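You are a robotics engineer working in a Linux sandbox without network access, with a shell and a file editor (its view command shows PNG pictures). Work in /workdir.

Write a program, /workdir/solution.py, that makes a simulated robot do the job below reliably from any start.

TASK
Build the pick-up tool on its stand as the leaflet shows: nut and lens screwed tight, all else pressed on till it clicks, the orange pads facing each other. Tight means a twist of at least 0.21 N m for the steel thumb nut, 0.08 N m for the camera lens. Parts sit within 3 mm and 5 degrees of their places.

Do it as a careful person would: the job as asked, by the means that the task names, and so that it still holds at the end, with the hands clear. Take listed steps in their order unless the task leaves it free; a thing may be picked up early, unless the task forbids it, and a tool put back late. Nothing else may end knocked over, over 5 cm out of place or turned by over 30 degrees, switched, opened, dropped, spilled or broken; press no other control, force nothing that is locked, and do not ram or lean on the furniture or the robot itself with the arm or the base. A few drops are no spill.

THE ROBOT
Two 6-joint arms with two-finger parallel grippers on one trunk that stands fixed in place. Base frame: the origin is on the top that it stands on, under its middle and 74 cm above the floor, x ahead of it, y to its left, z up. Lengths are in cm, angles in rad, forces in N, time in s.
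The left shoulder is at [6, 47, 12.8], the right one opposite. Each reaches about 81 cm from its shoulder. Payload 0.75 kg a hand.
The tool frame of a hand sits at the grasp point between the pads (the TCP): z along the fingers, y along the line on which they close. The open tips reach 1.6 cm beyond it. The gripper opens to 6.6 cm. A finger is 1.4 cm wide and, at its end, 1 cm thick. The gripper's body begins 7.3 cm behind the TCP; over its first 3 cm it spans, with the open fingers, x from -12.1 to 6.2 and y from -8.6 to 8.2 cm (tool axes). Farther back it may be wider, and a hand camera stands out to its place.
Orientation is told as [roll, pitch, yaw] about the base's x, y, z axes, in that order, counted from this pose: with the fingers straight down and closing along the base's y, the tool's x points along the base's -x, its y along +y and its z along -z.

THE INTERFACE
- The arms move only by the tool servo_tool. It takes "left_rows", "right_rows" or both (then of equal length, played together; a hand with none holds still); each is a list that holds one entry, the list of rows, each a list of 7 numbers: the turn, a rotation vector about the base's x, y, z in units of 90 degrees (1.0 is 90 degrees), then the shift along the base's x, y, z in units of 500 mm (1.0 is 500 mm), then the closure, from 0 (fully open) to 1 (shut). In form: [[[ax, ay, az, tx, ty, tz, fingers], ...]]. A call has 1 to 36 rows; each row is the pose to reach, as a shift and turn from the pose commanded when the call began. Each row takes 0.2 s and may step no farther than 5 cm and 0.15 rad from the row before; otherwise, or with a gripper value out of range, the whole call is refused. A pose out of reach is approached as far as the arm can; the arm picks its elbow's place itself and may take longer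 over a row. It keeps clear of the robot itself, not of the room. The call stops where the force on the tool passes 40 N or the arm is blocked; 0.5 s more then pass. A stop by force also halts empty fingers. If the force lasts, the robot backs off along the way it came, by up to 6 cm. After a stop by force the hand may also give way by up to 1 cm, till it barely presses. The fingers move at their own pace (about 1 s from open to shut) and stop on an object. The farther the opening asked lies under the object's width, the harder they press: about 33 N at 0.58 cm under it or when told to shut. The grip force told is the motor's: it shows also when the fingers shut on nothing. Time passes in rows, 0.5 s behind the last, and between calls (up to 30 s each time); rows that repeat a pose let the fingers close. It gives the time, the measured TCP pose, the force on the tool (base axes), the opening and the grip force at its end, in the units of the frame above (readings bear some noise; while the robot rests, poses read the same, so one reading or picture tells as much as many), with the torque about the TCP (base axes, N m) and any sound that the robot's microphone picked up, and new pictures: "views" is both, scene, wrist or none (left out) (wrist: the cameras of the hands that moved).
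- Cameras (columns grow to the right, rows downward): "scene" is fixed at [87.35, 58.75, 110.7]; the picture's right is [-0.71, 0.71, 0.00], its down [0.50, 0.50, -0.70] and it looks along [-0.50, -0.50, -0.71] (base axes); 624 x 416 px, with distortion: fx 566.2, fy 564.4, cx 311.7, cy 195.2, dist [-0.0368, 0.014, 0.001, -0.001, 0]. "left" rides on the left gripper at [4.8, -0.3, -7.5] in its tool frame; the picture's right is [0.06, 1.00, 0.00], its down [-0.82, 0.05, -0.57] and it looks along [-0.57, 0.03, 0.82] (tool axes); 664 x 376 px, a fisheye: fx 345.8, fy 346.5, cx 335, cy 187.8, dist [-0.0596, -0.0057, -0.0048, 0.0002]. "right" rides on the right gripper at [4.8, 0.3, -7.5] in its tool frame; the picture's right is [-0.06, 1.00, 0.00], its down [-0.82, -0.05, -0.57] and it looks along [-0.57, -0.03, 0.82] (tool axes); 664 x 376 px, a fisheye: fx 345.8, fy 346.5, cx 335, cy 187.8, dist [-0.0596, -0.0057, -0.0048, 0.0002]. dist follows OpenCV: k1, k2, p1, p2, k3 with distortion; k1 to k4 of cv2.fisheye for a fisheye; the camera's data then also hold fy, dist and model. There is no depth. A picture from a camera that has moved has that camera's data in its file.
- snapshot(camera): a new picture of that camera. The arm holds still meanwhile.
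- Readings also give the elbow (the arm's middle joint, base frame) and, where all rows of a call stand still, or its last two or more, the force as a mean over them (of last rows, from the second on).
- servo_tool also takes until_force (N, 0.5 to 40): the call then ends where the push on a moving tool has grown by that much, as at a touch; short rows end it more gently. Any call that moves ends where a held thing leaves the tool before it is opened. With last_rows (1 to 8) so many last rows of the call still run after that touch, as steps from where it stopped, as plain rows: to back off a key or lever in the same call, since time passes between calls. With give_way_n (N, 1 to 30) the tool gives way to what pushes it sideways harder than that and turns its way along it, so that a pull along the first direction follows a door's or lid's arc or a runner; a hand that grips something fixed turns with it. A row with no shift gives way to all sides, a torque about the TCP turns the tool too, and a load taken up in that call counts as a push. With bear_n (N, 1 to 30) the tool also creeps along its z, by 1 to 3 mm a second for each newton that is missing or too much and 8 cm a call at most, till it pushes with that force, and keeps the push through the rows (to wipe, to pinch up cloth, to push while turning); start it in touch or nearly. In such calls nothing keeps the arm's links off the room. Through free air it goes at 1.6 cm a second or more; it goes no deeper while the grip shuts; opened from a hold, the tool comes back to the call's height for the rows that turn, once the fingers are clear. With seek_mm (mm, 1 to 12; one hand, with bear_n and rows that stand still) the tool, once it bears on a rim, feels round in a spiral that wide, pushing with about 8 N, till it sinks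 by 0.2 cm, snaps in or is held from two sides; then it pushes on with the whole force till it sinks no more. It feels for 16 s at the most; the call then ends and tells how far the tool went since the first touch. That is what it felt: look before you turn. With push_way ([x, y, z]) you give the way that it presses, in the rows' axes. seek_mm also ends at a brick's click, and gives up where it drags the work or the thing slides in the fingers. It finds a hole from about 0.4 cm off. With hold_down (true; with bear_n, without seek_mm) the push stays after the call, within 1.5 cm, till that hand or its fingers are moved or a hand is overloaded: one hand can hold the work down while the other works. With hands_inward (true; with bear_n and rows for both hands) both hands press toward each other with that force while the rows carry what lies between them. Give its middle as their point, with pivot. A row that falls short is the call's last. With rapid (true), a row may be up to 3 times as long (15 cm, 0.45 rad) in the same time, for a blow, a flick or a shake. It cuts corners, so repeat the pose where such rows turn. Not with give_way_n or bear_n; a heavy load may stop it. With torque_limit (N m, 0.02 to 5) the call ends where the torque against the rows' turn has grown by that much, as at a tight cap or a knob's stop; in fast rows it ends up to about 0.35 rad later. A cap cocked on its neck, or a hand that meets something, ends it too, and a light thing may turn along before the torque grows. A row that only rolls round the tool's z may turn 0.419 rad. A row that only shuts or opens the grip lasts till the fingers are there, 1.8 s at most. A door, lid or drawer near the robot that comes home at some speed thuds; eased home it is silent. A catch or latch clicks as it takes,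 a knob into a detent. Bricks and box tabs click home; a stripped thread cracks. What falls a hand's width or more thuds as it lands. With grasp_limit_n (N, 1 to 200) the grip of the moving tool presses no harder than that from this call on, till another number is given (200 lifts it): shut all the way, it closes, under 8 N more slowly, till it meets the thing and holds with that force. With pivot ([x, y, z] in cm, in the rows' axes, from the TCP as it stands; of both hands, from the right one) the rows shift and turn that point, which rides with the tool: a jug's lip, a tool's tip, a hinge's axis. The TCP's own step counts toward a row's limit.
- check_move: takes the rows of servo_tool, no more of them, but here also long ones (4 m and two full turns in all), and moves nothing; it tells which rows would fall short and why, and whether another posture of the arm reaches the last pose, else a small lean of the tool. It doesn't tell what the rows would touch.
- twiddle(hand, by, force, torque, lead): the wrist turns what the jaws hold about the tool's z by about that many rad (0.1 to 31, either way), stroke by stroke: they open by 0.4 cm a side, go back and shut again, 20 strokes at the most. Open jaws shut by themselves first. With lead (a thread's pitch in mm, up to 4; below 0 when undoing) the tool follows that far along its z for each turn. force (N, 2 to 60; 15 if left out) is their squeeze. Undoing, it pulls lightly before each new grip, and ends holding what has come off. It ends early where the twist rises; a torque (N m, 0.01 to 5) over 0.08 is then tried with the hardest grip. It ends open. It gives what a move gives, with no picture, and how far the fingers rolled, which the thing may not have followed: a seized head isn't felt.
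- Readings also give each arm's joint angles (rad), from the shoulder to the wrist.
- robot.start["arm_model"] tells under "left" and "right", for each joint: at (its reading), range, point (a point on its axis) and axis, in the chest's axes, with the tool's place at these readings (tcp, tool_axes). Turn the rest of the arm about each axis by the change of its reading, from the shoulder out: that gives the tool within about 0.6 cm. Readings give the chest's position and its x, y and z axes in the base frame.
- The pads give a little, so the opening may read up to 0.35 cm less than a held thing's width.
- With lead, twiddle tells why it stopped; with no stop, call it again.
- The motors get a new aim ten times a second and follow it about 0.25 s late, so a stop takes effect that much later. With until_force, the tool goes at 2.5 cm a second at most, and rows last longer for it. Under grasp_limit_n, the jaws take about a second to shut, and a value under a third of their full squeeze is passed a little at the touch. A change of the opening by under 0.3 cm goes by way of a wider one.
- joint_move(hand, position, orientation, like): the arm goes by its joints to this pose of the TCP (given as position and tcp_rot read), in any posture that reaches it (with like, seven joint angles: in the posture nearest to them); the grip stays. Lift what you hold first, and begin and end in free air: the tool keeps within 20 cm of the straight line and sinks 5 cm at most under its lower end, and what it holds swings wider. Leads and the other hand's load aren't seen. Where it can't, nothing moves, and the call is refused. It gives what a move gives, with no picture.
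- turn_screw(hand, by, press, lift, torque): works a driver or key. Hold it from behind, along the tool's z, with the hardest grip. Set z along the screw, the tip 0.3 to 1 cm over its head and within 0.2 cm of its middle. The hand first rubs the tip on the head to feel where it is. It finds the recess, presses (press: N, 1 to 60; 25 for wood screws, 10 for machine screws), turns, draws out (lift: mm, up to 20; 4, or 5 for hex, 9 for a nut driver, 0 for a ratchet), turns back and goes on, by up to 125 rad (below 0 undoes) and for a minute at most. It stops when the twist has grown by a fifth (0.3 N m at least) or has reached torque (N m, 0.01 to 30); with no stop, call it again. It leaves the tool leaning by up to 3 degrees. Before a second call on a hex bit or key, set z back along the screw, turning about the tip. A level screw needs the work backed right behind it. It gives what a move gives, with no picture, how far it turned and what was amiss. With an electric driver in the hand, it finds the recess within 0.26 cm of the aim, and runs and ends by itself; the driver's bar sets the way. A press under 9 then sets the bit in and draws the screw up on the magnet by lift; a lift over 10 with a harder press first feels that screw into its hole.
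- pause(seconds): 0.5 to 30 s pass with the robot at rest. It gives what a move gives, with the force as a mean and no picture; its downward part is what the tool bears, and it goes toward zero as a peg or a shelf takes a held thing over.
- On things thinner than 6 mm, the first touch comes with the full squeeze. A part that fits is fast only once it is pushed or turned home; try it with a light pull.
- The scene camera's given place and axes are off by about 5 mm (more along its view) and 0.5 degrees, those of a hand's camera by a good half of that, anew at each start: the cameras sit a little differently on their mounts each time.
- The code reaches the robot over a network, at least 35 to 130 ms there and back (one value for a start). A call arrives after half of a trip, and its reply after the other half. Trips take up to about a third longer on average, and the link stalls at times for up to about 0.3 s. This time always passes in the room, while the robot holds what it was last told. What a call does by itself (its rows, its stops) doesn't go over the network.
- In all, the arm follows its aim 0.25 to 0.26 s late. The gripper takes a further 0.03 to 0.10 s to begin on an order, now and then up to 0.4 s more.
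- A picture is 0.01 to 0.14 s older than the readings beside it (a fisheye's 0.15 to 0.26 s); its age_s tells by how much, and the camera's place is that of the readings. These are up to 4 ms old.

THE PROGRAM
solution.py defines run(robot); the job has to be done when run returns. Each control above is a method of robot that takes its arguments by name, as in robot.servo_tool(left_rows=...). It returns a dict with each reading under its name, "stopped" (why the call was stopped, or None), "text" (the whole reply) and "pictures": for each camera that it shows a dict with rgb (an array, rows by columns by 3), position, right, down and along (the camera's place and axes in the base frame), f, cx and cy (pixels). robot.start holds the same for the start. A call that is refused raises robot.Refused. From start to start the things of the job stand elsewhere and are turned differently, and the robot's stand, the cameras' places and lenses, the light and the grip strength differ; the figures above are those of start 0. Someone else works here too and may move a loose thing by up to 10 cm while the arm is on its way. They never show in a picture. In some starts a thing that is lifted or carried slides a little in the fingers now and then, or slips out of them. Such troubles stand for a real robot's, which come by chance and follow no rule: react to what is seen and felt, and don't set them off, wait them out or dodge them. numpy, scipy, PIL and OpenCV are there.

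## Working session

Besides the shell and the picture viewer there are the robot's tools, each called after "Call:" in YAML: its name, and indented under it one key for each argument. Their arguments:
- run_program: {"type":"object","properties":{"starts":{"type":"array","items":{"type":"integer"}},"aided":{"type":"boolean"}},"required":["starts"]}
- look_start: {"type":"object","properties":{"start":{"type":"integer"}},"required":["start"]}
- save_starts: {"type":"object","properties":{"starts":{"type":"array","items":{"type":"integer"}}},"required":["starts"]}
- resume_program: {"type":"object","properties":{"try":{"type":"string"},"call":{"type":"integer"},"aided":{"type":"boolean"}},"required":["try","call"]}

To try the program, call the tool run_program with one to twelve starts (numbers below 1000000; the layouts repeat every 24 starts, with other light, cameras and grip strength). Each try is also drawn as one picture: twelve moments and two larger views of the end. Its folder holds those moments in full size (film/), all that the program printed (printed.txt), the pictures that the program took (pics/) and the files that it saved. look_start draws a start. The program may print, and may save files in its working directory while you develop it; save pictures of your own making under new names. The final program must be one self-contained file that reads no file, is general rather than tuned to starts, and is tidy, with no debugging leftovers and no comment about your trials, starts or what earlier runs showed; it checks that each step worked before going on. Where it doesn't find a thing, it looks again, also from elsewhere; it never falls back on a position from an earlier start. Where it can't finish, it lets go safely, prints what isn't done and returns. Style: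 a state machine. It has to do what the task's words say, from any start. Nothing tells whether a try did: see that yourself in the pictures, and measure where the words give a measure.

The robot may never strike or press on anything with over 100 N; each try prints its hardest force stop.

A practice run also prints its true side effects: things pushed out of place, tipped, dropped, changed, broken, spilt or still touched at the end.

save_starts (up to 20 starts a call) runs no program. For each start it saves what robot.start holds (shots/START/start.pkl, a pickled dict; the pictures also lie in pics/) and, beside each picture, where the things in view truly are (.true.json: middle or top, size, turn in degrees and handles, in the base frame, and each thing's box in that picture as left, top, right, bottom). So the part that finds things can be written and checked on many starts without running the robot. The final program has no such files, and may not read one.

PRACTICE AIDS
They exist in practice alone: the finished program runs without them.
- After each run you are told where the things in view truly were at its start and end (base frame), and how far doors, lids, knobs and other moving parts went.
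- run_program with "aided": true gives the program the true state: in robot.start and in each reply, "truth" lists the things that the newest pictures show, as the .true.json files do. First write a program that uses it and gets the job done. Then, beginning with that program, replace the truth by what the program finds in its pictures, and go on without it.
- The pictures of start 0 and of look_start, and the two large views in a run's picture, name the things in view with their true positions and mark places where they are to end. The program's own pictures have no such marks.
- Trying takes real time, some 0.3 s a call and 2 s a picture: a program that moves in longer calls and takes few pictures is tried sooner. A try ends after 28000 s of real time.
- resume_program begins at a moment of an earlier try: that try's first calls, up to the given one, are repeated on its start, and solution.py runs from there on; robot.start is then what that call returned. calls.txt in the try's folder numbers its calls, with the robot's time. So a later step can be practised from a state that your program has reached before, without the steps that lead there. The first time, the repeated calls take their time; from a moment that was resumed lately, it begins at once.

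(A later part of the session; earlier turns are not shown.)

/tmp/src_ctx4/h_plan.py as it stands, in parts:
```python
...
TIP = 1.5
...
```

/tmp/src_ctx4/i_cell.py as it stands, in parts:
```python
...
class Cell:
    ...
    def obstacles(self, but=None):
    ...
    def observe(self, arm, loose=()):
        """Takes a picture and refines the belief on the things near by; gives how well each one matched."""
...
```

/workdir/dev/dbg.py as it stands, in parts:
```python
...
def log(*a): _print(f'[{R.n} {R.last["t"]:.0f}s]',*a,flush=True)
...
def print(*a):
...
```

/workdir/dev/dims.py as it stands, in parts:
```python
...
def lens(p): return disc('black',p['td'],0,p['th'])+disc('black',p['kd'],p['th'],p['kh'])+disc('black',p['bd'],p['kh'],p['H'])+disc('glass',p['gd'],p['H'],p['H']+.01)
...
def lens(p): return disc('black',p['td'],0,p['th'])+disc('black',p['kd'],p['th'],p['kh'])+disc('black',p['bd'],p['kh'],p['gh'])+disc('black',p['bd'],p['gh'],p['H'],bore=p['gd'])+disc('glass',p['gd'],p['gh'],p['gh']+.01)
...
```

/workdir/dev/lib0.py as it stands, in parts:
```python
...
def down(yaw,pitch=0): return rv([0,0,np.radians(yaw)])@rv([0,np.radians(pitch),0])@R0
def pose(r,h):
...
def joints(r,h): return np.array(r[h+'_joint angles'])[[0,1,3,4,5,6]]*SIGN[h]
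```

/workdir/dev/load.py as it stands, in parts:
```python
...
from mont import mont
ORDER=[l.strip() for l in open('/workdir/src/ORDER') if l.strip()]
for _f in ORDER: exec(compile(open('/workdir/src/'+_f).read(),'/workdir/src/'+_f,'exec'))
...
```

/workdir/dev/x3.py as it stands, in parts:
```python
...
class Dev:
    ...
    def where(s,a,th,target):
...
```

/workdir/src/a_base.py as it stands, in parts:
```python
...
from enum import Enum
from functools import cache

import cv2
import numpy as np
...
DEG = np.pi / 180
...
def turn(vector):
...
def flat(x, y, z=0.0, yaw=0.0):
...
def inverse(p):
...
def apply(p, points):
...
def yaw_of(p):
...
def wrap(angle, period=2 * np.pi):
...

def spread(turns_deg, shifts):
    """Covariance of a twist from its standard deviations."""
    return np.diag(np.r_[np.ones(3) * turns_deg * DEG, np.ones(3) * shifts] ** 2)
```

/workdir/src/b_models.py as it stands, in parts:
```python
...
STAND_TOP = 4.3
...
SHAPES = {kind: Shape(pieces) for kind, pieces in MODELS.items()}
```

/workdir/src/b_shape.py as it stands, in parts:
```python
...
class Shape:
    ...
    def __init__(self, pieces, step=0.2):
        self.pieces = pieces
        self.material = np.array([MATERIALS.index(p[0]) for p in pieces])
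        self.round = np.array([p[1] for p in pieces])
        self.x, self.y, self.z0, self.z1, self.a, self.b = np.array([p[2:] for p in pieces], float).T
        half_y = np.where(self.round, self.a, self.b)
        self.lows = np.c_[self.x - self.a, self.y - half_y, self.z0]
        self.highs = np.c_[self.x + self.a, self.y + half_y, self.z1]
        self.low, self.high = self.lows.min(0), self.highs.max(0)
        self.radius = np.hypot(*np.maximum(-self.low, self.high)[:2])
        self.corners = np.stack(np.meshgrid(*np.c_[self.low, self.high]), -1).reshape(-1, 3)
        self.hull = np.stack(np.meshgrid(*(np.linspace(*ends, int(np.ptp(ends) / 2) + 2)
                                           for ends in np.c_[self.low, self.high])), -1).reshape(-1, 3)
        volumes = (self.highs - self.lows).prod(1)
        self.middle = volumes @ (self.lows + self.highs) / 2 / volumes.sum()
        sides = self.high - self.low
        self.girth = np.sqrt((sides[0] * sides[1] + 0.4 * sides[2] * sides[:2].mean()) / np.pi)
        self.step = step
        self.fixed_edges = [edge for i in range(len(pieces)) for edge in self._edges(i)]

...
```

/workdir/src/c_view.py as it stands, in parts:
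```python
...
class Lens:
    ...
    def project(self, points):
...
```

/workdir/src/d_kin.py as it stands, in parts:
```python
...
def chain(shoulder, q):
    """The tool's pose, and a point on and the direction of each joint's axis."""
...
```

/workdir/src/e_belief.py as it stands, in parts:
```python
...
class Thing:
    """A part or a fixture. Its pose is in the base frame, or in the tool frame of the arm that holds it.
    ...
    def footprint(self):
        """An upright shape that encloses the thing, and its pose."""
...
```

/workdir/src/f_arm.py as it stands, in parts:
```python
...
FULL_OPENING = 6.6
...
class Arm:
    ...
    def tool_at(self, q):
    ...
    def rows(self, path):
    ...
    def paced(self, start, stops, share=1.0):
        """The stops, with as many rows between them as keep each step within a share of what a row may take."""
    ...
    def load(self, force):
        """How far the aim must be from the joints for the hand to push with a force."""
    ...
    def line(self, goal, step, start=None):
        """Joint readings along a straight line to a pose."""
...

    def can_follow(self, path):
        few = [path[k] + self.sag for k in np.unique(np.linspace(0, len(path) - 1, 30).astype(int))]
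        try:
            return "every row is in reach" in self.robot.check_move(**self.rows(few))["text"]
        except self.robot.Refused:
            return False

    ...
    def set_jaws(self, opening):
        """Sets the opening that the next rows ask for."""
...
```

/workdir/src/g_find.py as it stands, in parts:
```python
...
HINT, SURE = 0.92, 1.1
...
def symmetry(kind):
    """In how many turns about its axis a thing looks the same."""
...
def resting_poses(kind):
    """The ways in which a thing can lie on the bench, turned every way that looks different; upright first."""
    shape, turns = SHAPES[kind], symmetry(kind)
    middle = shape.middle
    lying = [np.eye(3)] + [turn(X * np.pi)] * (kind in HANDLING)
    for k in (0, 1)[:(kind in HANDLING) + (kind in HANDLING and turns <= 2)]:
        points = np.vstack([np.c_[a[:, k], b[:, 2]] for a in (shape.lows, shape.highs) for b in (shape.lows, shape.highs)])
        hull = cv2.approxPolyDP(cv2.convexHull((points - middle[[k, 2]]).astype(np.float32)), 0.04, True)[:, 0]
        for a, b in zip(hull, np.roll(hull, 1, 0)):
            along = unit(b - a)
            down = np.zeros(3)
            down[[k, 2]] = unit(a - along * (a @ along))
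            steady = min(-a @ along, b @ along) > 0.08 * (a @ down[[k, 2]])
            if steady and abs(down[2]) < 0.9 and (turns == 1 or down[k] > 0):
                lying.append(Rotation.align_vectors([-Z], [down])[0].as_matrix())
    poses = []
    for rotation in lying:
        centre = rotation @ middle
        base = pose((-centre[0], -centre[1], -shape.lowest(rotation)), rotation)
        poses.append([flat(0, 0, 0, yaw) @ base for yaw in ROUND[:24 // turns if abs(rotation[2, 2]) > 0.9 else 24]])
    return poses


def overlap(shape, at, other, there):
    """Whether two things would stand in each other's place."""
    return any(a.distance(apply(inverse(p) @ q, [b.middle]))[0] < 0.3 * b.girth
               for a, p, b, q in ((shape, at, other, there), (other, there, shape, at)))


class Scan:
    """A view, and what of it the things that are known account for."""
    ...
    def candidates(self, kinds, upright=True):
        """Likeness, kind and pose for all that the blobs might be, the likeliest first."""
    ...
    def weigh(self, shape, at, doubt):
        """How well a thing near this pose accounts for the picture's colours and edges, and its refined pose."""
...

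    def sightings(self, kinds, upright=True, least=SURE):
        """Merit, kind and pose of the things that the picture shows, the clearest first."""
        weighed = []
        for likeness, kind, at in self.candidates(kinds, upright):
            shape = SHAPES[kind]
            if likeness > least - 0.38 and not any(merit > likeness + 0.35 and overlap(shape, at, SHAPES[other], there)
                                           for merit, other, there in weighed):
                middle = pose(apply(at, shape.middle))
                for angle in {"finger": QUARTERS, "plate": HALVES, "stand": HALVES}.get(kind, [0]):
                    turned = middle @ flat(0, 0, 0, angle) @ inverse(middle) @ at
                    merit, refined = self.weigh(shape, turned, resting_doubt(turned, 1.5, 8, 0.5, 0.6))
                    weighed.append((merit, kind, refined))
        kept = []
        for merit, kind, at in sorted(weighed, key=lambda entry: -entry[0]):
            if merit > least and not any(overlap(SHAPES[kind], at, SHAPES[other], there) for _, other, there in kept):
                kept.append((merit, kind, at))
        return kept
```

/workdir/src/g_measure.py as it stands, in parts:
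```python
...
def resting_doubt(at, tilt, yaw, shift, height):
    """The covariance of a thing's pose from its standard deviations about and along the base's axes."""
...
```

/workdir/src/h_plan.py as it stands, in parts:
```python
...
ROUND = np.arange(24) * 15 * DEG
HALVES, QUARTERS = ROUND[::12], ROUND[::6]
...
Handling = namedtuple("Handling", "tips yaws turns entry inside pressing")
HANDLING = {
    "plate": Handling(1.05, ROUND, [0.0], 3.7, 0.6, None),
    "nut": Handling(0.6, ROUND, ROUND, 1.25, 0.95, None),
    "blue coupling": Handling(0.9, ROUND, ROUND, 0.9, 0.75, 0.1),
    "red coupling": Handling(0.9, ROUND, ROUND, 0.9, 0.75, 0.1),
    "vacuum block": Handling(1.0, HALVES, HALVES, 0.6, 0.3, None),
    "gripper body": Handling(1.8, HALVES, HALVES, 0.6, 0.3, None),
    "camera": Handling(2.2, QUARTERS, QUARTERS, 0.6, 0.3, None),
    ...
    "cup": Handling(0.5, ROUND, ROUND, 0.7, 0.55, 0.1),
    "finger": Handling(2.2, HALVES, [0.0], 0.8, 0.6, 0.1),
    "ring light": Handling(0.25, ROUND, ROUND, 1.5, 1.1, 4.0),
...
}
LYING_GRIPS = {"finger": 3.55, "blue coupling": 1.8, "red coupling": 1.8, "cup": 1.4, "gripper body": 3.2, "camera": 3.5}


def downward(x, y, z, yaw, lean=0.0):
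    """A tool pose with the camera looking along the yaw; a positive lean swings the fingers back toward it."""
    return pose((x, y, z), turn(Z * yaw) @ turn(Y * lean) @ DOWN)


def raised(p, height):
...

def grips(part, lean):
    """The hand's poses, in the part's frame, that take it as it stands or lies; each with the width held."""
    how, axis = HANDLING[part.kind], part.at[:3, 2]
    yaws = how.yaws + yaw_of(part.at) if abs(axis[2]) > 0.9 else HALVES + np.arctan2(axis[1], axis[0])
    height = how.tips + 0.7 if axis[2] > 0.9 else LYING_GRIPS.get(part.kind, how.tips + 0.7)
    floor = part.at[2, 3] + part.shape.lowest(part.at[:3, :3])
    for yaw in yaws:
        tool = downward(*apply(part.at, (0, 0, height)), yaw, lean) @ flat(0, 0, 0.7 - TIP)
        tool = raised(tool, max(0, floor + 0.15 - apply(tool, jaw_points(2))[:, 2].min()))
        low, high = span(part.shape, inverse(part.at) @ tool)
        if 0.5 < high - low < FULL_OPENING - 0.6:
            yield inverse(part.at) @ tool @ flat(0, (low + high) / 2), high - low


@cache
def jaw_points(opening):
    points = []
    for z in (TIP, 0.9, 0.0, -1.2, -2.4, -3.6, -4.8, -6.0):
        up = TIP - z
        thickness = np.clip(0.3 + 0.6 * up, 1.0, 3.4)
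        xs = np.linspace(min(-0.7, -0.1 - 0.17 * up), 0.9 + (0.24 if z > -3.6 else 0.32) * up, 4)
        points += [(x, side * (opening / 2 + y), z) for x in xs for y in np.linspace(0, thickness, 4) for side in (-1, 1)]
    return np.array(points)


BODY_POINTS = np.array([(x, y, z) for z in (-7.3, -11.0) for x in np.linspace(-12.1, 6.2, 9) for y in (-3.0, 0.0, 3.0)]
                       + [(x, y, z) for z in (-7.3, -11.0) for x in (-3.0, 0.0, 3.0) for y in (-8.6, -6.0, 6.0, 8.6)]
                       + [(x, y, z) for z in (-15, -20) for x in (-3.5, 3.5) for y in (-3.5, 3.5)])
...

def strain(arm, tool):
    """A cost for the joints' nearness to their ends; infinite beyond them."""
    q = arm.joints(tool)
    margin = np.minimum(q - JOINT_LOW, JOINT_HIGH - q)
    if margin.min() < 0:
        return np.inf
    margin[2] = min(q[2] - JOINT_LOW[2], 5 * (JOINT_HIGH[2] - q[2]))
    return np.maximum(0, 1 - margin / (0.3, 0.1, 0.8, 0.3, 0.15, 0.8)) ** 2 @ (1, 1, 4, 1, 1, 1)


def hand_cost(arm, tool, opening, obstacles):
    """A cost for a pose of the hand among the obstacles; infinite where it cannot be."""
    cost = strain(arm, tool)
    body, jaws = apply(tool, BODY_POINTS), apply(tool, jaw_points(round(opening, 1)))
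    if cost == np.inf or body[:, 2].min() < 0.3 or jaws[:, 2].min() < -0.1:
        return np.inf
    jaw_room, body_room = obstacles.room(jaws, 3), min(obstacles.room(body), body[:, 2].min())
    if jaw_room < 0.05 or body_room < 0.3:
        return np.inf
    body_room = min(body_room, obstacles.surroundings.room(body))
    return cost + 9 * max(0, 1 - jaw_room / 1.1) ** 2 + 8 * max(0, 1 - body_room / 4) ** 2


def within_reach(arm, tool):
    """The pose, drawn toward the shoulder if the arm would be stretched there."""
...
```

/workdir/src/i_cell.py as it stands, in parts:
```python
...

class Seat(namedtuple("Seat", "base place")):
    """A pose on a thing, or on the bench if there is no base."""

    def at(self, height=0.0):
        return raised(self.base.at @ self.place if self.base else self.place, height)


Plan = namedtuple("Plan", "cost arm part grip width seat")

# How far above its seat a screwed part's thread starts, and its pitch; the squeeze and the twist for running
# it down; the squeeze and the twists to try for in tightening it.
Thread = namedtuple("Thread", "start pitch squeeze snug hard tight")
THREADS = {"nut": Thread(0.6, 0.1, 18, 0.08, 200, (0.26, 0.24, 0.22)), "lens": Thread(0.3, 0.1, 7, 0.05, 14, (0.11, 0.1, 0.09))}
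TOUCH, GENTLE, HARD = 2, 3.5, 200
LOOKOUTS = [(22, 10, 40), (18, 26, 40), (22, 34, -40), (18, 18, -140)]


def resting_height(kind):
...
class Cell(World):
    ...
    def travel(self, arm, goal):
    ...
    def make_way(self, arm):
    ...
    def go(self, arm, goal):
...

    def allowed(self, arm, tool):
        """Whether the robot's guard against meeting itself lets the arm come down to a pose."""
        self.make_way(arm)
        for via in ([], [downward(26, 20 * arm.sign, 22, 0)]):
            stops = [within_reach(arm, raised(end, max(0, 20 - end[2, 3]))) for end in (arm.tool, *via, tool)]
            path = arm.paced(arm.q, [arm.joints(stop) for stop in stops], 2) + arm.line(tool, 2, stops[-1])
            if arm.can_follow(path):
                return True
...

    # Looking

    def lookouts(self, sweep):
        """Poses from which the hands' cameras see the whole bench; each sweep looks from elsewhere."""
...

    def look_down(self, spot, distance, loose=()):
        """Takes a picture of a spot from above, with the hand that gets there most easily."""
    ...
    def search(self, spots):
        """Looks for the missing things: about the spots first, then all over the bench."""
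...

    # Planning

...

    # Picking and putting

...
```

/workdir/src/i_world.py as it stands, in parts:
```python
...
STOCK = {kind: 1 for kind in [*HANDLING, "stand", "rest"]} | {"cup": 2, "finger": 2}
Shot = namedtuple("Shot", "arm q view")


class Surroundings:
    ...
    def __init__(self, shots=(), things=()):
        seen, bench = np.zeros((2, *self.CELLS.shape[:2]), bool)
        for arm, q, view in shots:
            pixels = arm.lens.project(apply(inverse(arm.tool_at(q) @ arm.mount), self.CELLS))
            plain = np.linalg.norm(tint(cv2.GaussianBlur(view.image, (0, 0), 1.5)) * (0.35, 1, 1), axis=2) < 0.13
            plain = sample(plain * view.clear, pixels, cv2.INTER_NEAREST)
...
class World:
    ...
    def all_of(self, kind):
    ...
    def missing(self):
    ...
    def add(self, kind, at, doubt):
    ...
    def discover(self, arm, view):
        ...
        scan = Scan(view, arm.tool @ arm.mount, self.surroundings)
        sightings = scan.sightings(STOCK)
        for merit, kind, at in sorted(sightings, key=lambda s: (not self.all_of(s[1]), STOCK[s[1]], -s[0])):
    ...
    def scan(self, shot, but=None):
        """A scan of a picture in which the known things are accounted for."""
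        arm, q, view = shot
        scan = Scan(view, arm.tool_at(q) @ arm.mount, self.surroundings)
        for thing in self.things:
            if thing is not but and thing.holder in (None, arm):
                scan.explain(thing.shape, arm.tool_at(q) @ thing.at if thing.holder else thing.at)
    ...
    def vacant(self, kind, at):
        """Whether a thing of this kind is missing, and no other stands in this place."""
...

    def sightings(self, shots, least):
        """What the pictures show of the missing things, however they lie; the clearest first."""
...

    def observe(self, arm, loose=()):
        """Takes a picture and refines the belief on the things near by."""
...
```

```bash
cd /workdir; cat > dev/u2.py <<'E'
import glob,re,collections
D=collections.defaultdict(list)
for f in sorted(glob.glob('/workdir/runs/04[0-2]*/log.txt')):
    L=open(f).read().split('\n'); kind=None
    for i,l in enumerate(L):
        m=re.search(r'== state\d+ real \d+s ([a-z ]+) \[',l)
        if m: kind=m.group(1); sees=[]
        if ' see ' in l and kind:
            s=[int(x) for x in re.findall(re.escape(kind[:4])+r':(\d+)',l)]; sees.append(s)
        if ' sink ' in l and kind and len(sees)>=4:
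            D[kind].append('/'.join(str(max(s,default=0)) if kind not in('cup','finger') else ','.join(map(str,s)) for s in sees[2:4])); kind=None
for k,v in D.items(): print(k,' '.join(v))
E
python3 dev/u2.py
```

```text
plate 68/69 68/68 69/68 65/65 65/67 66/67 67/68 68/68 65/65 63/64 64/65 67/68 70/69 67/66 68/67 69/68 67/68 64/65 68/69 65/65 62/62 65/65 64/64 11/9 11/9
nut 75/76 73/70 74/78 67/67 67/62 74/67 82/73 81/78 68/75 81/77 79/74
blue coupling 57/53 63/69 62/69 60/65 70/73 60/61 73/72 62/62
red coupling 61/66 65/68 69/73 61/68 71/76 56/68 61/61 71/75 77/82 63/62 64/68 73/69 67/68
vacuum block 52/54 54/51 55/55 54/53 51/54 57/51 51/50 54/55
gripper body 50/49 40/40 45/47 40/42 56/60 50/52 41/42 48/47
camera 60/62 50/49 40/39 46/47 45/44 60/61 57/62 56/55
lens 50/52 40/39 41/40 44/45 44/44 41/40 44/45 40/41
cup 67/79 86,21/83 60/70 89/88 58,78/61,79 20,49/50 87/76 74,68/74,71 65/60 54/57 71,58/67,65 92/89 64/77 81,90/64,86
finger 80/70 84/84 58/62 79/76 82,27/70,14 66,72/70,76 59/57 79,63/81 70,75/68,81 71/65 69,59/70
ring light 55/54 56/55 51/51
diffuser 72/77
```

```bash
cd /workdir; cat runs/04[0-2]*/log.txt | grep "CHECK.*CHOOSE" | sed -E 's/.*CHECK ([a-z ]+) CHOOSE.*(tilt[0-9]+)/\1 \2/' | sort | uniq -c | awk '{printf "%s; ",$0}'; echo; grep -h "" runs/042_start5/log.txt | grep -v " see " | tail -28 | cut -c1-180; echo; grep -v " see " runs/042_start11/log.txt | tail -22 | cut -c1-180
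```

```text
      2 blue coupling tilt0;       5 blue coupling tilt1;       1 blue coupling tilt2;       8 camera tilt0;      14 cup tilt0;       1 diffuser tilt0;       9 finger tilt0;       8 gripper body tilt0;       8 lens tilt0;       8 nut tilt0;      11 plate tilt0;       3 red coupling tilt0;       3 red coupling tilt1;       2 red coupling tilt2;       3 ring light tilt1;       8 vacuum block tilt0; 
[761 1166s]  merit finger 1.09
[780 1195s]   ! snap 
[780 1195s]  sink True SNAP 19.3/31 17.7/9 15.7/5 13.5/14 11.4/0 9.2/13 7.0/4 5.5/7 2.4/8 2.2/5 1.0/4 xy [-0.1 -0.4]
[780 1195s]  inserted True [-0.4  0.1 -0.5 -0.6 -0.  -0.3] grip 6.0
[783 1200s] CHECK finger CHOOSE sup0.77 [-0.2  0.2 -0.2 -0.3 -0.1  0. ] true [10.9, -13.7] z9.1 yaw90.0 tilt0
[787 1207s] == state782 real 1411s ring light [22. 13.] l c9.8 w5.78 -89/0>0/0 (6s)
[790 1213s]  reset_aim
[792 1215s]  merit ring light 1.22
[795 1218s]  merit ring light 1.19
[822 1254s]  sink True  32.2/48 28.7/24 25.9/12 23.7/2 21.9/6 19.6/10 17.5/4 16.9/10 14.3/4 14.1/4 12.6/2 10.2/2 9.7/1 7.6/2 6.0/1 5.5/1 3.4/3 1.0/6 -1.5/6 xy [ 0.6 -0.1]
[823 1254s]  inserted False [-0.  -0.5 -3.  -0.5 -0.8  0.1] grip 5.1
[826 1258s] CHECK ring light PRESS sup0.67 [ 0.1 -0.3  4.2 -0.1 -0.2  0.1] true [12.6, 0.5] z12.1 yaw-74.0 tilt0
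[836 1272s]   ! pop 
[837 1273s]  sink False  16.2/9 14.8/8 10.6/18 8.8/18 6.8/7 6.6/6 6.6/6 6.5/5 6.3/7 6.3/7 xy [-0.5 -0.5]
[839 1276s]   ! snap 
[840 1277s]  press 21 SNAP 10.3/7 9.4/8 5.9/9 5.9/9 xy [-0.6 -0.7]
[843 1280s] CHECK ring light CHOOSE sup0.67 [-0.  -0.1  2.5 -0.5 -0.4  0.2] true [12.6, 0.5] z11.5 yaw-74.0 tilt1
[843 1280s] == state842 real 1506s RESEAT (0s)
[843 1280s] == state842 real 1506s RESEAT (0s)
[850 1300s]  merit ring light 1.21
[853 1304s]  merit ring light 1.16
[873 1331s]  press 21  4.5/10 4.1/7 4.0/7 3.8/6 3.4/7 3.2/9 3.1/10 3.1/10 3.1/9 xy [-0.5  0.7]
[892 1353s]  press 21  4.4/9 4.0/9 3.0/10 3.0/10 2.9/10 2.9/10 2.9/10 2.9/10 2.9/11 2.9/10 xy [-0.5  0.8]
[910 1375s]  press 21  4.0/7 3.6/6 3.3/1 2.8/8 2.8/8 2.7/8 2.7/8 2.6/9 2.7/8 xy [-0.2  0.7]
[912 1378s] == state912 real 1657s RESEAT (0s)
[914 1383s] Not mounted: diffuser
[914 1383s] Not all the mounted parts are clicked in.
[914 1383s] END real 1660

[600 961s] == state595 real 1136s ring light [ 21. -31.] r c9.5 w5.78 42/0>165/-0 (6s)
[603 966s]  reset_aim
[605 967s]  merit ring light 1.19
[608 970s]  merit ring light 1.16
[624 994s]   ! pop 
[633 1004s]  sink True  29.8/30 27.2/11 23.8/17 21.3/14 20.1/3 19.2/11 17.3/12 14.0/3 13.2/6 13.0/6 10.4/8 8.6/4 7.9/8 5.0/8 4.8/8 3.9/12 0.3/5 xy [-0.5  0.2]
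[634 1004s]  inserted False [ 0.5  0.2 -1.5  0.   0.2  0.1] grip 5.0
[637 1008s] CHECK ring light PRESS sup0.65 [0.6 0.1 4.1 0.2 0.6 0.1] true [22.3, -5.6] z12.1 yaw120.0 tilt1
[649 1024s]   ! snap 
[649 1024s]  sink True SNAP 14.5/8 13.7/10 8.7/23 7.1/12 7.1/4 6.5/8 6.2/7 6.1/6 5.5/6 5.5/2 1.7/5 xy [-0.3 -0.4]
[652 1027s] CHECK ring light CHOOSE sup0.66 [ 0.3 -0.1  2.4  0.4  0.9  0.1] true [22.3, -5.6] z11.5 yaw121.0 tilt1
[652 1027s] == state651 real 1227s RESEAT (0s)
[652 1027s] == state651 real 1228s RESEAT (0s)
[657 1045s]  merit ring light 1.21
[660 1049s]  merit ring light 1.18
[679 1074s]  press 21  4.1/12 3.9/8 3.8/8 3.6/7 3.6/7 2.9/7 0.7/5 -1.2/4 -1.3/4 xy [-0.1 -0.4]
[695 1092s]  press 21  4.6/11 4.5/10 2.6/33 2.3/36 1.4/45 -0.6/60 -0.8/56 xy [-5.6  0.3]
[708 1106s]  press 21  3.3/9 0.3/7 -0.1/7 -0.1/8 xy [-0.5 -0.6]
[710 1110s] == state710 real 1343s RESEAT (0s)
[712 1114s] Not mounted: diffuser
[712 1114s] Not all the mounted parts are clicked in.
[712 1114s] END real 1345
```

```bash
cd /workdir; python3 - <<'E'
import re
def sub(f,a,b,n=1):
    s=open(f).read(); assert s.count(a)>=1,(f,a); open(f,'w').write(s.replace(a,b) if n==0 else s.replace(a,b,n))
f='src/h_plan.py'
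s=open(f).read()
i=s.index('BODY_POINTS = '); j=s.index('def strain')
s=s[:i]+'''BODY_POINTS = np.array([(x, y, z) for z, pitch in ((-7.3, 1.6), (-11.0, 3.3))
                        for xs, ys in (((-12.1, 6.2), (-3.0, 3.0)), ((-3.0, 3.3), (-8.6, 8.6)))
                        for x in spaced(*xs, pitch) for y in spaced(*ys, pitch)]
                       + [(x, y, z) for z in (-14, -17, -20) for x in (-3.5, 0, 3.5) for y in (-3.5, 0, 3.5)])


def forearm_points(arm, q):
    elbow, wrist = chain(arm.shoulder, q)[1][2:4]
    return np.linspace(wrist, elbow, 16)[:10] - Z * 3.5


class Obstacles:
    """The things that a hand must keep off, and the surroundings that it should."""

    def __init__(self, things, surroundings):
        self.solids = [(*thing.footprint(), thing.base is not None) for thing in things]
        self.surroundings = surroundings

    def room(self, points, stretch=1):
        """The least distance between the points and the things."""
        least = 9.0
        middle = (points.min(0) + points.max(0))[:2] / 2
        radius = np.linalg.norm(points[:, :2] - middle, axis=1).max()
        lowest = points[:, 2].min()
        for shape, at, aloft in self.solids:
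            if np.hypot(*(at[:2, 3] - middle)) < radius + shape.radius + 4 and lowest < at[2, 3] + shape.high[2] + 4:
                local = apply(inverse(at), points)
                distance = shape.distance(local, stretch)
                least = min(least, (np.where(local[:, 2] < 0, np.maximum(distance, -local[:, 2]), distance) if aloft else distance).min())
        return least


'''+s[j:]
open(f,'w').write(s)
sub(f,'''    jaw_room, body_room = obstacles.room(jaws, 3), min(obstacles.room(body), body[:, 2].min())
    if jaw_room < 0.05 or body_room < 0.3:
        return np.inf
    body_room = min(body_room, obstacles.surroundings.room(body))
''','''    jaw_room = obstacles.room(jaws, 3)
    if jaw_room < 0.05:
        return np.inf
    body_room = min(obstacles.room(body), obstacles.room(forearm_points(arm, arm.joints(tool))) - 1.5)
    if body_room < 1:
        return np.inf
    body_room = min(body_room, body[:, 2].min() + 1.5, obstacles.surroundings.room(body))
''')
sub('src/a_base.py','''def spread(''','''def spaced(start, end, pitch):
    return np.linspace(start, end, int(np.ceil((end - start) / pitch)) + 1)


def spread(''')
sub('src/b_shape.py','''np.meshgrid(*(np.linspace(*ends, int(np.ptp(ends) / 2) + 2)
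                                           for ends in np.c_[self.low, self.high]))''','''np.meshgrid(*(spaced(*ends, 2) for ends in np.c_[self.low, self.high]))''')
E
sed -n 1,45p dev/t24.py; cat dev/x6.py | head -30
```

```text
exec(open('/workdir/dev/load.py').read()); exec(open('/workdir/dev/truths.py').read())
cv2.setNumThreads(1)
def survey(run):
    C=calls(run); W=World(Fake(C[0][3])); shots=[]; done=set()
    for n,name,kw,r in C[1:]:
        if 'left_position' in r:
            for a in W.arms: a.take(r)
        if name=='snapshot':
            a=W.arms[kw['camera']=='right']; p=r['pictures'][a.side]; v=View(p,a.lens,a.mount,a.opening)
            if a not in done and sight_fingers(a,v): done.add(a); v=View(p,a.lens,a.mount,a.opening)
            v.rgb=p['rgb']; W.discover(a,v); shots.append(Shot(a,a.q,v))
            if len(shots)==8: break
    return W,shots
def report(W,st):
    tr={}
    for t in truth_of(st): tr.setdefault(KIND[t['name']],[]).append(t)
    out=[]
    for t in W.things:
        c=apply(t.at,(t.shape.low+t.shape.high)/2); m=min(tr.get(t.kind,[None]),key=lambda u:0 if u is None else np.hypot(*(c[:2]-u['centre'][:2])))
        out.append(f"{t.kind[:4]} e{t.evidence:.1f} "+(f"{np.hypot(*(c[:2]-m['centre'][:2])):.1f}"+(f"/{np.degrees(wrap(yaw_of(t.at)-m['yaw']*DEG,2*np.pi/symmetry(t.kind))):.0f}" if symmetry(t.kind)<9 else '') if m else f"({c[0]:.0f},{c[1]:.0f},{yaw_of(t.at)/DEG:.0f})")+(f" tilt{np.degrees(np.arccos(t.at[2,2])):.0f}" if t.at[2,2]<.99 else '')+(f" z{t.at[2,3]:.2f}" if abs(t.at[2,3])>.15 else ''))
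    print('  ',', '.join(out))
if __name__=='__main__':
  for st in map(int,sys.argv[1:]):
    t0=time.time(); W,shots=survey(f'035_start{st}'); all_=list(W.things); W.prune(); t1=time.time()
    miss=W.missing()
    if miss: W.look_for(miss,shots)
    print(st,'time',round(t1-t0),round(time.time()-t1),'pruned',[(t.kind,round(t.evidence,2),t.at[:2,3].round()) for t in all_ if t not in W.things],'missing',miss,W.missing()); report(W,st)
    S=Surroundings(shots); im=np.dstack([S.bench*200,(S.inland<0)*255,S.seen*120]).astype(np.uint8)
    for t in W.things: cv2.circle(im,tuple(int(x) for x in t.at[:2,3]+(40,80)),1,(255,255,255),-1)
    cv2.imwrite(f'/workdir/v/s{st}.png',cv2.resize(im[::-1],None,fx=3,fy=3,interpolation=0))
def run(robot):
    robot=Logged(robot); c=Cell(robot)
    for a in c.arms:
        s=a.sign
        for x,y,yaw in ((22,10,40),(18,26,40),(22,34,-40),(18,18,-140))[::1 if s>0 else -1]:
            try: c.travel(a,downward(x,y*s,26,yaw*s*DEG,22*DEG)); a.look()
            except Trouble as e: print(e,x,y)
```

```bash
cd /workdir; cat > dev/ed.py <<'E'
def sub(f,a,b,n=1):
    f='/workdir/src/'+f; s=open(f).read(); assert s.count(a)==1 or (n==0 and a in s),(f,a,s.count(a)); open(f,'w').write(s.replace(a,b))
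def span(f,a,b,new):
    """replace from the start of a up to (not including) b; b=None: to the end"""
    f='/workdir/src/'+f; s=open(f).read(); assert s.count(a)==1,(f,a,s.count(a)); i=s.index(a); j=len(s) if b is None else s.index(b,i); open(f,'w').write(s[:i]+new+s[j:])
E
python3 - <<'E'
exec(open('/workdir/dev/ed.py').read())
# ---- grips
sub('h_plan.py','"vacuum block": Handling(1.0, HALVES,','"vacuum block": Handling(1.0, QUARTERS,')
sub('h_plan.py','"gripper body": Handling(1.8, HALVES,','"gripper body": Handling(1.8, QUARTERS,')
sub('h_plan.py','"finger": Handling(2.2, HALVES,','"finger": Handling(2.2, QUARTERS,')
span('h_plan.py','LYING_GRIPS =','def downward','''LYING_GRIPS = {"finger": 3.55, "blue coupling": 1.8, "red coupling": 1.8, "cup": 1.4, "gripper body": 3.0, "camera": 3.2}


''')
span('h_plan.py','def grips(','@cache\ndef jaw_points','''def grips(kind, at, lean):
    """The hand's poses, in a part's frame, that take it as it stands or lies; each with the width held."""
    how, shape, axis = HANDLING[kind], SHAPES[kind], at[:3, 2]
    floor = at[2, 3] + shape.lowest(at[:3, :3])
    if abs(axis[2]) > 0.8:
        height = how.tips + 0.7 if axis[2] > 0 else max(shape.middle[2], shape.high[2] - 1.5)
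        ways = [(yaw + yaw_of(at), height) for yaw in how.yaws]
    else:
        heights = [LYING_GRIPS.get(kind, how.tips + 0.7), shape.middle[2]]
        ways = zip(QUARTERS + np.arctan2(axis[1], axis[0]), 2 * heights)
    for yaw, height in ways:
        tool = downward(*apply(at, (0, 0, height)), yaw, lean) @ flat(0, 0, 0.7 - TIP)
        tool = raised(tool, max(0, floor + 0.15 - apply(tool, jaw_points(2))[:, 2].min()))
        low, high = span(shape, inverse(at) @ tool)
        if 0.5 < high - low < FULL_OPENING - 0.6:
            yield inverse(at) @ tool @ flat(0, (low + high) / 2), high - low


''')
# ---- resting poses
span('g_find.py','    shape, turns = SHAPES[kind], symmetry(kind)\n    middle','        points = np.vstack([np.c_[a','''    shape, turns = SHAPES[kind], symmetry(kind)
    middle, sides = shape.middle, shape.high - shape.low
    lying = [np.eye(3)] + [turn(X * np.pi)] * (kind in HANDLING and kind not in ("plate", "finger", "vacuum block"))
    for k in (0, 1)[:1 + (turns <= 2)] if kind in HANDLING and sides[2] > sides[0] / 2 else ():
''')
sub('g_find.py','''def overlap(''','''def tilt_of(at):
    return np.arccos(np.clip(at[2, 2], -1, 1))


def overlap(''')
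span('g_find.py','    def sightings(self, kinds',None,'''    def guesses(self, kinds, least, calibrated=True):
        """Merit, kind and pose for what the picture may show; before the arm is calibrated, of upright things only."""
        weighed = []
        for likeness, kind, at in self.candidates(kinds, not calibrated):
            shape = SHAPES[kind]
            if likeness > least - 0.38 and not any(merit > likeness + 0.4 and overlap(shape, at, SHAPES[other], there)
                                                   for merit, other, there in weighed):
                middle = pose(apply(at, shape.middle))
                for angle in {"finger": QUARTERS, "plate": HALVES, "stand": HALVES}.get(kind, [0]):
                    turned = middle @ flat(0, 0, 0, angle) @ inverse(middle) @ at
                    merit, refined = self.weigh(shape, turned, resting_doubt(turned, 1.5, 8, 0.5, 0.2 if calibrated else 0.6))
                    weighed.append((merit, kind, refined))
        return [guess for guess in weighed if guess[0] > least]


def distinct(guesses, least):
    """The best guess for each place, the clearest first; a thing is less likely to be found upside down."""
    kept = []
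    for merit, kind, at in sorted(guesses, key=lambda guess: 0.03 * (guess[2][2, 2] < -0.8) - guess[0]):
        if merit > least and not any(overlap(SHAPES[kind], at, SHAPES[other], there) for _, other, there in kept):
            kept.append((merit, kind, at))
    return kept
''')
sub('i_world.py','sightings = scan.sightings(STOCK)','sightings = distinct(scan.guesses(STOCK, SURE, calibrated=False), SURE)')
span('i_world.py','    def sightings(self, shots','    def observe','''    def guesses(self, shots):
        """What the pictures may show of the missing things, however they lie."""
        return [guess for shot in shots for guess in self.scan(shot).guesses(self.missing(), HINT)]

''')
sub('i_world.py','''        for thing in self.things:
            if thing is not but and thing.holder in (None, arm):''','''        for thing in self.things + self.fixtures:
            if thing is not but and thing.holder in (None, arm):''')
E
python3 - <<'E'
exec(open('/workdir/dev/load.py').read())
for k in HANDLING:
    s=SHAPES[k]; print(k,[(round(tilt_of(p[0])/DEG),tuple(p[0][2,:2].round(1)),len(p)) for p in resting_poses(k)], 'tip',round(np.degrees(np.arctan2(min(s.a[0],s.a[0] if s.round[0] else s.b[0]),s.middle[2]))))
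E
```

```text
plate [(0, (np.float64(0.0), np.float64(0.0)), 24)] tip 83
nut [(0, (np.float64(0.0), np.float64(0.0)), 1), (180, (np.float64(0.0), np.float64(0.0)), 1), (90, (np.float64(-1.0), np.float64(0.0)), 24), (51, (np.float64(-0.8), np.float64(0.0)), 24)] tip 35
blue coupling [(0, (np.float64(0.0), np.float64(0.0)), 1), (180, (np.float64(0.0), np.float64(0.0)), 1), (90, (np.float64(-1.0), np.float64(0.0)), 24)] tip 29
red coupling [(0, (np.float64(0.0), np.float64(0.0)), 1), (180, (np.float64(0.0), np.float64(0.0)), 1), (90, (np.float64(-1.0), np.float64(0.0)), 24)] tip 29
vacuum block [(0, (np.float64(0.0), np.float64(0.0)), 12), (90, (np.float64(-1.0), np.float64(0.0)), 24), (90, (np.float64(0.0), np.float64(-1.0)), 24)] tip 26
gripper body [(0, (np.float64(0.0), np.float64(0.0)), 12), (180, (np.float64(0.0), np.float64(0.0)), 12), (90, (np.float64(-1.0), np.float64(0.0)), 24), (90, (np.float64(0.0), np.float64(-1.0)), 24)] tip 32
camera [(0, (np.float64(0.0), np.float64(0.0)), 6), (180, (np.float64(0.0), np.float64(0.0)), 6), (90, (np.float64(-1.0), np.float64(0.0)), 24)] tip 39
lens [(0, (np.float64(0.0), np.float64(0.0)), 1), (180, (np.float64(0.0), np.float64(0.0)), 1), (50, (np.float64(-0.8), np.float64(0.0)), 24), (90, (np.float64(-1.0), np.float64(0.0)), 24)] tip 33
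cup [(0, (np.float64(0.0), np.float64(0.0)), 1), (180, (np.float64(0.0), np.float64(0.0)), 1), (83, (np.float64(-1.0), np.float64(0.0)), 24)] tip 33
finger [(0, (np.float64(0.0), np.float64(0.0)), 24), (90, (np.float64(1.0), np.float64(0.0)), 24), (84, (np.float64(-1.0), np.float64(0.0)), 24), (90, (np.float64(0.0), np.float64(-1.0)), 24), (90, (np.float64(0.0), np.float64(1.0)), 24)] tip 12
ring light [(0, (np.float64(0.0), np.float64(0.0)), 1), (180, (np.float64(0.0), np.float64(0.0)), 1)] tip 75
diffuser [(0, (np.float64(0.0), np.float64(0.0)), 1), (180, (np.float64(0.0), np.float64(0.0)), 1)] tip 79
```

```bash
cd /workdir; cat > src/i_plan.py <<'E'
# ----------------------------------------------------------------------------------------
# Choosing the hand and the grip for a part
# ----------------------------------------------------------------------------------------


class Seat(namedtuple("Seat", "base place")):
    """A pose on a thing, or on the bench if there is no base."""

    def at(self, height=0.0):
        return raised(self.base.at @ self.place if self.base else self.place, height)

    def turned(self, angle):
        return Seat(self.base, self.place @ flat(0, 0, 0, angle))


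Plan = namedtuple("Plan", "cost arm part grip width seat")
LEANS = (0, -12, 12, -24, 24, -36)
STEEP_LEANS = (28, 32, -48, -52, -56, -60)
NARROW = ("vacuum block", "gripper body", "finger")


def priced(plans, price):
    """The plans that have a price, with it added to their cost; the cheapest first."""
    plans = (plan._replace(cost=plan.cost + price(plan)) for plan in plans)
    return sorted((plan for plan in plans if plan.cost < np.inf), key=lambda plan: plan.cost)


def key_of(arm, tool):
    return (arm, *np.round(tool[:3].ravel(), 2))


@cache
def over_bench(lean):
    """A leaning hand, as low as it may go."""
    tool = downward(0, 0, 0, 0, lean * DEG)
    return raised(tool, -min(apply(tool, jaw_points(2))[:, 2].min() - 0.1, apply(tool, BODY_POINTS)[:, 2].min() - 0.7))


def puttings(kind, grip):
    """The best way each to put a held part down so that it will stand, lie, or stay upside down: cost and pose."""
    shape, best = SHAPES[kind], {}
    rests = [(tilt_of(poses[0]), 10 * DEG) for poses in resting_poses(kind)]
    rests[0] = (0.0, max(4 * DEG, shape.tipping - 17 * DEG))
    for lean in range(-88, 37, 4):
        at = over_bench(lean) @ inverse(grip)
        for tilt, margin in rests:
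            if abs(tilt_of(at) - tilt) < margin:
                drop, turnings = at[2, 3] + shape.lowest(at[:3, :3]), round(tilt / (90 * DEG))
                cost = 20 * turnings + abs(tilt_of(at) - tilt) / (4 * DEG) + 4 * max(drop, 0)
                if drop < 1.2 * shape.radius - 0.3 and cost < best.get(turnings, [np.inf])[0]:
                    best[turnings] = cost, flat(*-apply(at, shape.middle)[:2], max(-drop, 0)) @ at
    return best.values()


class Planner:
    """Plans for one part, with the things as they stand now."""

    def __init__(self, cell, part):
        self.cell, self.part, self.how = cell, part, HANDLING[part.kind]
        self.obstacles = cell.obstacles()
        self.picking_costs, self.onward_costs, self.verdicts = {}, {}, {}

    def mounting(self, seat, detour):
        """The best way to put the part on a seat, or to move it first if that saves more than the cost of a detour."""
        leans = LEANS[:1] if self.part.kind in THREADS else LEANS
        placings = priced(self.holds(flat(0, 0), leans, seat), self.placing_cost)
        turned = [plan._replace(grip=flat(0, 0, 0, angle) @ plan.grip, seat=seat.turned(-angle))
                  for plan in placings for angle in self.how.turns if tilt_of(self.part.at) < 30 * DEG]
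        direct = self.best_allowed(priced(turned, self.picking_cost))
        if not placings or direct and direct.cost < placings[0].cost + detour + 4:
            return direct
        move = self.best_allowed(priced(self.movings(placings), lambda plan: detour))
        return min(filter(None, (direct, move)), key=lambda plan: plan.cost, default=None)

    def regripping(self):
        """The best way to grip the part where it is mounted."""
        holds = self.holds(flat(0, 0), LEANS + STEEP_LEANS, Seat(None, self.part.at))
        return self.best_allowed(priced(holds, self.picking_cost))

    def holds(self, at, leans, seat=None):
        """The ways to hold the part if it stands so; leaning costs, and so does gripping a narrow part endwise."""
        kind = self.part.kind
        return [Plan(min((lean / 12) ** 2, abs(lean) / 6) + 3 * (kind in NARROW and at[2, 2] > 0.8 > abs(grip[1, 1])),
                     arm, self.part, grip, width, seat)
                for lean in leans for grip, width in grips(kind, at, lean * DEG) for arm in self.cell.arms]

    def picking_cost(self, plan):
        """The cost of taking the part so; dearer where a like try has failed."""
        tool = self.part.at @ plan.grip
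        key = key_of(plan.arm, tool)
        if key not in self.picking_costs:
            failures = sum(arm is plan.arm and np.sum(was[:3, :3] * tool[:3, :3]) > 2.8 for arm, was in self.cell.failed)
            opening = min(plan.width + 1.2, FULL_OPENING)
            self.picking_costs[key] = hand_cost(plan.arm, tool, opening, self.obstacles) + 3 * failures
        return self.picking_costs[key]

    def placing_cost(self, plan):
        """The cost of holding the part on its seat; the camera should see the stand, and a thread needs room to turn."""
        arm, kind, tool = plan.arm, self.part.kind, plan.seat.at() @ plan.grip
        cost = strain(arm, raised(tool, self.how.entry + 1))
        if cost == np.inf:
            return cost
        opening, obstacles = plan.width + 0.8, self.cell.obstacles(self.part, [Thing(kind, plan.seat.at())])
        cost += hand_cost(arm, tool, opening, obstacles)
        if plan.seat.base:
            points = [(x, y, STAND_TOP) for x in range(-9, 10, 3) for y in (-4, 0, 4)]
            pixels = arm.lens.project(apply(inverse(tool @ arm.mount) @ self.cell.all_of("stand")[0].at, points))
            cost += 1.5 * (1 - np.mean((pixels > (60, 0)).all(1) & (pixels < (600, 230)).all(1)))
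        if plan.seat.base and kind in THREADS and cost < np.inf:
            cost += 3 * strain(arm, raised(tool, 2))
            cost += sum(hand_cost(arm, tool @ flat(0, 0, 0, roll), opening + 0.3, obstacles) for roll in (-0.9, 0.9)) / 4
        return cost

    def guard_cost(self, arm, tool):
        """A cost for a pose that the robot's guard against meeting itself barely allows; infinite if it does not."""
        key = key_of(arm, tool)
        if key not in self.verdicts and len(self.verdicts) < 90:
            allowed = self.cell.allowed
            self.verdicts[key] = np.inf if not allowed(arm, tool) else 0 if allowed(arm, tool, 0.7) else 4
        return self.verdicts.get(key, np.inf)

    def best_allowed(self, plans):
        best = None
        for plan in plans:
            if best and plan.cost >= best.cost:
                break
            cost = plan.cost
            for at in (self.part.at, plan.seat.at()):
                cost += self.guard_cost(plan.arm, at @ plan.grip) if cost < np.inf else 0
            if cost < (best.cost if best else np.inf):
                best = plan._replace(cost=cost)
        return best

    def free_spots(self):
        """Spots all over the bench where the part can be put, each with a cost for its nearness to other things."""
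        obstacles, spots = self.cell.obstacles(self.part), []
        grid = [np.array([[x, y, 0.2]]) for x in range(14, 37, 2) for y in range(-30, 31, 2)]
        rooms = [min(obstacles.room(spot, 0.1), obstacles.surroundings.room(spot) - 4) - self.part.shape.radius for spot in grid]
        costs = [max(0, 6 - room) + np.hypot(spot[0, 0] - 24, spot[0, 1] / 2) / 10 for room, spot in zip(rooms, grid)]
        for k in np.argsort(costs):
            if rooms[k] > 1 and len(spots) < 14 and all(np.linalg.norm(grid[k][0, :2] - spot) > 5 for _, spot in spots):
                spots.append((costs[k], grid[k][0, :2]))
        return spots

    def onward_cost(self, spot, at, stands, placings):
        """How hard it would be to go on from where the part is put down: to mount it, or else to stand it up."""
        yaw = yaw_of(at) if stands else np.arctan2(at[1, 2], at[0, 2])
        key = (*spot, round(yaw / (15 * DEG)), stands)
        if key not in self.onward_costs:
            if stands:
                period = 2 * np.pi / len(self.how.turns)
                yaws = [yaw + period * round(wrap(yaw_of(plan.seat.at()) - yaw) / period) for plan in placings]
                costs = [plan.cost + strain(plan.arm, flat(*spot, 0, yaw) @ plan.grip) for plan, yaw in zip(placings, yaws)]
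            else:
                costs = [hand_cost(arm, downward(*spot, 2, yaw, 28 * DEG), 3, self.obstacles) for arm in self.cell.arms]
            self.onward_costs[key] = min(*costs, 40)
        return self.onward_costs[key]

    def movings(self, placings):
        """The ways to put the part on a free spot, more upright than it is if that can be, and handy for what follows."""
        placings = [plan for arm in self.cell.arms for plan in [plan for plan in placings if plan.arm is arm][:6]]
        picks = priced(self.holds(self.part.at, LEANS + STEEP_LEANS), self.picking_cost)
        ways = sorted(((plan.cost + cost, at, plan) for plan in picks for cost, at in puttings(self.part.kind, plan.grip)),
                      key=lambda way: way[0])
        spots, plans, taken = self.free_spots(), [], []
        for cost, at, plan in ways:
            if taken.count(plan.arm) < 6 and len(self.verdicts) < 70 and self.guard_cost(plan.arm, self.part.at @ plan.grip) < np.inf:
                taken.append(plan.arm)
                for crowding, spot in spots:
                    for place in (flat(*spot, 0, yaw) @ at for yaw in ROUND[::2]):
                        if strain(plan.arm, place @ plan.grip) < 5:
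                            onward = self.onward_cost(spot, place, cost - plan.cost < 20, placings)
                            plans.append(plan._replace(cost=cost + crowding + onward, seat=Seat(None, place)))
        likely = sorted(plans, key=lambda plan: plan.cost + 2 * strain(plan.arm, plan.seat.place @ plan.grip))
        return priced(likely[:250], self.placing_cost)
E
python3 - <<'E'
exec(open('/workdir/dev/ed.py').read())
s=open('/workdir/src/ORDER').read().replace('i_cell.py','i_plan.py\ni_cell.py'); open('/workdir/src/ORDER','w').write(s)
sub('b_shape.py','        self.step = step\n','        self.tipping = np.arctan2(min(self.a[0], half_y[0]), self.middle[2])\n        self.step = step\n')
span('i_cell.py','\nclass Seat(','TOUCH, GENTLE','')
sub('h_plan.py','''

def downward(''','''
# How far above its seat a screwed part's thread starts, and its pitch; the squeeze and the twist for running
# it down; the squeeze and the twists to try for in tightening it.
Thread = namedtuple("Thread", "start pitch squeeze snug hard tight")
THREADS = {"nut": Thread(0.6, 0.1, 18, 0.08, 200, (0.26, 0.24, 0.22)), "lens": Thread(0.3, 0.1, 7, 0.05, 14, (0.11, 0.1, 0.09))}


def downward(''')
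span('i_cell.py','    # Planning','    # Picking and putting','')
span('i_cell.py','    def allowed(','    # Looking','''    def allowed(self, arm, tool, slack=0.0):
        """Whether the robot's guard against meeting itself lets the arm come down to a pose, and so far round it."""
        self.make_way(arm)
        around = [arm.joints(flat(*(slack * turn(Z * angle) @ (1, 0, -0.7))) @ tool) for angle in QUARTERS if slack]
        for via in ([], [downward(26, 20 * arm.sign, 22, 0)]):
            stops = [within_reach(arm, raised(end, max(0, 20 - end[2, 3]))) for end in (arm.tool, *via, tool)]
            path = arm.paced(arm.q, [arm.joints(stop) for stop in stops], 2) + arm.line(tool, 2, stops[-1])
            if arm.can_follow(path, around):
                return True
        return False

''')
sub('f_arm.py','''    def can_follow(self, path):
        few = [path[k] + self.sag for k in np.unique(np.linspace(0, len(path) - 1, 30).astype(int))]
        try:
            return "every row is in reach" in self.robot.check_move(**self.rows(few))["text"]''','''    def can_follow(self, path, more=()):
        few = [path[k] for k in np.unique(np.linspace(0, len(path) - 1, 30).astype(int))] + list(more)
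        try:
            return "every row is in reach" in self.robot.check_move(**self.rows(np.array(few) + self.sag))["text"]''')
span('i_cell.py','    def look_down(','    # Picking and putting','''    def look_at(self, spot, distance, leans=(20, 8, -6), unlike=None):
        """Takes a picture of a spot with the hand that gets there most easily, from elsewhere than another shot."""
        obstacles, choices = self.obstacles(), []
        for arm, yaw, lean, back in product(self.arms, ROUND[::2], leans, (0, 7)):
            tool = downward(0, 0, 0, yaw, lean * DEG)
            tool[:3, 3] = spot - apply(tool, arm.mount[:3, 3] + (distance + back) * np.array([-0.34, 0, 0.94]))
            cost, eye = hand_cost(arm, tool, FULL_OPENING, obstacles), apply(tool, arm.mount[:3, 3])
            jaws = apply(tool, jaw_points(FULL_OPENING))
            if cost < 12 and min(self.surroundings.room(jaws), obstacles.room(jaws) - 1) > 1:
                cost += back / 2 + (leans[0] - lean) / 15 + np.abs(arm.joints(tool) - arm.q).max() / 2
                cost += 6 * (obstacles.room(np.linspace(spot, eye, 16)[2:]) < 0.5)
                cost += max(0, 12 - np.linalg.norm(eye - unlike.camera()[:3, 3])) / 3 if unlike else 0
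                choices.append((cost, arm, tool))
        for _, arm, tool in sorted(choices, key=lambda choice: choice[0])[:16]:
            if self.allowed(arm, tool):
                arm.set_jaws(FULL_OPENING)
                self.travel(arm, tool)
                return [self.observe(arm)]
        return []

    def inspect(self, spot, distance, hints):
        """Looks at a spot from above and aslant, and notes the missing things that both pictures bear out."""
        for shot in self.look_at(spot, distance):
            scan = self.scan(shot)
            guesses = scan.reweigh(hints, 8, 0.5) + scan.guesses(self.missing(), HINT)
            guesses = [guess for guess in guesses if guess[0] > SURE - 0.1 and near(guess, spot) and self.vacant(*guess[1:])]
            for other in self.look_at(spot, distance, (-14, -2, 10), shot) if guesses else ():
                guesses = [((first[0] + second[0]) / 2, *first[1:]) for first, second in zip(guesses, self.scan(other).reweigh(guesses, 3, 0.2))]
            for _, kind, at in distinct(guesses, SURE - 0.03):
                if self.vacant(kind, at):
                    self.add(kind, at, resting_doubt(at, 2, 4, 0.25, 0.15))

    def follow_up(self, shots):
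        """Takes a close look at whatever the pictures hint at of the missing things."""
        hints, tried = self.guesses(shots), []
        for hint in distinct(hints, HINT):
            _, kind, at = hint
            if len(tried) < 6 and self.vacant(kind, at) and not any(near(hint, spot) for spot in tried):
                tried.append(apply(at, SHAPES[kind].middle))
                close = sorted((hint for hint in hints if near(hint, tried[-1])), key=lambda hint: -hint[0])
                self.inspect(tried[-1], 19 + SHAPES[kind].radius, close[:4])

    def search(self, kinds, spots):
        """Looks about the spots for whatever is missing, then all over the bench while one of these kinds is."""
        for spot in spots:
            if self.missing():
                self.follow_up(self.look_at(spot, 30))
        for sweep in range(3):
            for arm, goal in self.lookouts(sweep):
                if set(kinds) & set(self.missing()) and self.allowed(arm, goal):
                    self.travel(arm, goal)
                    self.follow_up([self.observe(arm)])

''')
sub('a_base.py','from functools import cache\n','from functools import cache\nfrom itertools import product\n')
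sub('g_find.py','''        return [guess for guess in weighed if guess[0] > least]

''','''        return [guess for guess in weighed if guess[0] > least]

    def reweigh(self, guesses, yaw, shift):
        """Guesses made from another picture, with their merit and pose in this one."""
        weighed = [self.weigh(SHAPES[kind], at, resting_doubt(at, 1.5, yaw, shift, 0.15)) for _, kind, at in guesses]
        return [(merit, kind, at) for (_, kind, _), (merit, at) in zip(guesses, weighed)]


def near(guess, spot):
    _, kind, at = guess
    return np.linalg.norm((apply(at, SHAPES[kind].middle) - spot)[:2]) < 2.5

''')
sub('i_world.py','''Shot = namedtuple("Shot", "arm q view")
''','''

class Shot(namedtuple("Shot", "arm q view")):
    """A view, and the joint readings at which it was taken."""

    def camera(self):
        return self.arm.tool_at(self.q) @ self.arm.mount
''')
sub('i_world.py','''        for arm, q, view in shots:
            pixels = arm.lens.project(apply(inverse(arm.tool_at(q) @ arm.mount), self.CELLS))
''','''        for shot in shots:
            view = shot.view
            pixels = view.lens.project(apply(inverse(shot.camera()), self.CELLS))
''')
sub('i_world.py','scan = Scan(view, arm.tool_at(q) @ arm.mount, self.surroundings)','scan = Scan(view, shot.camera(), self.surroundings)')
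E
cat dev/truths.py | head -20
```

```text
EXTRA={0:[('nut',14.1,-26.6),('ring light',5.6,-30.5)],13:[('nut',-1.6,8.3)]}
def truth_xy(st):
    L=[(KIND[t['name']],*t['centre'][:2]) for t in truth_of(st)]
    return L+[e for e in EXTRA.get(st%24,[]) if not any(l[0]==e[0] and abs(l[1]-e[1])<.5 for l in L)]
def views_of(run):
    B,arms,g=replay(run); done=set()
    for n,a,v in g:
        if a.side not in done and sight_fingers(a,v):
            done.add(a.side); rgb=v.rgb; v=View({'rgb':rgb},a.lens,a.mount,a.opening); v.rgb=rgb
        yield n,a,v
```

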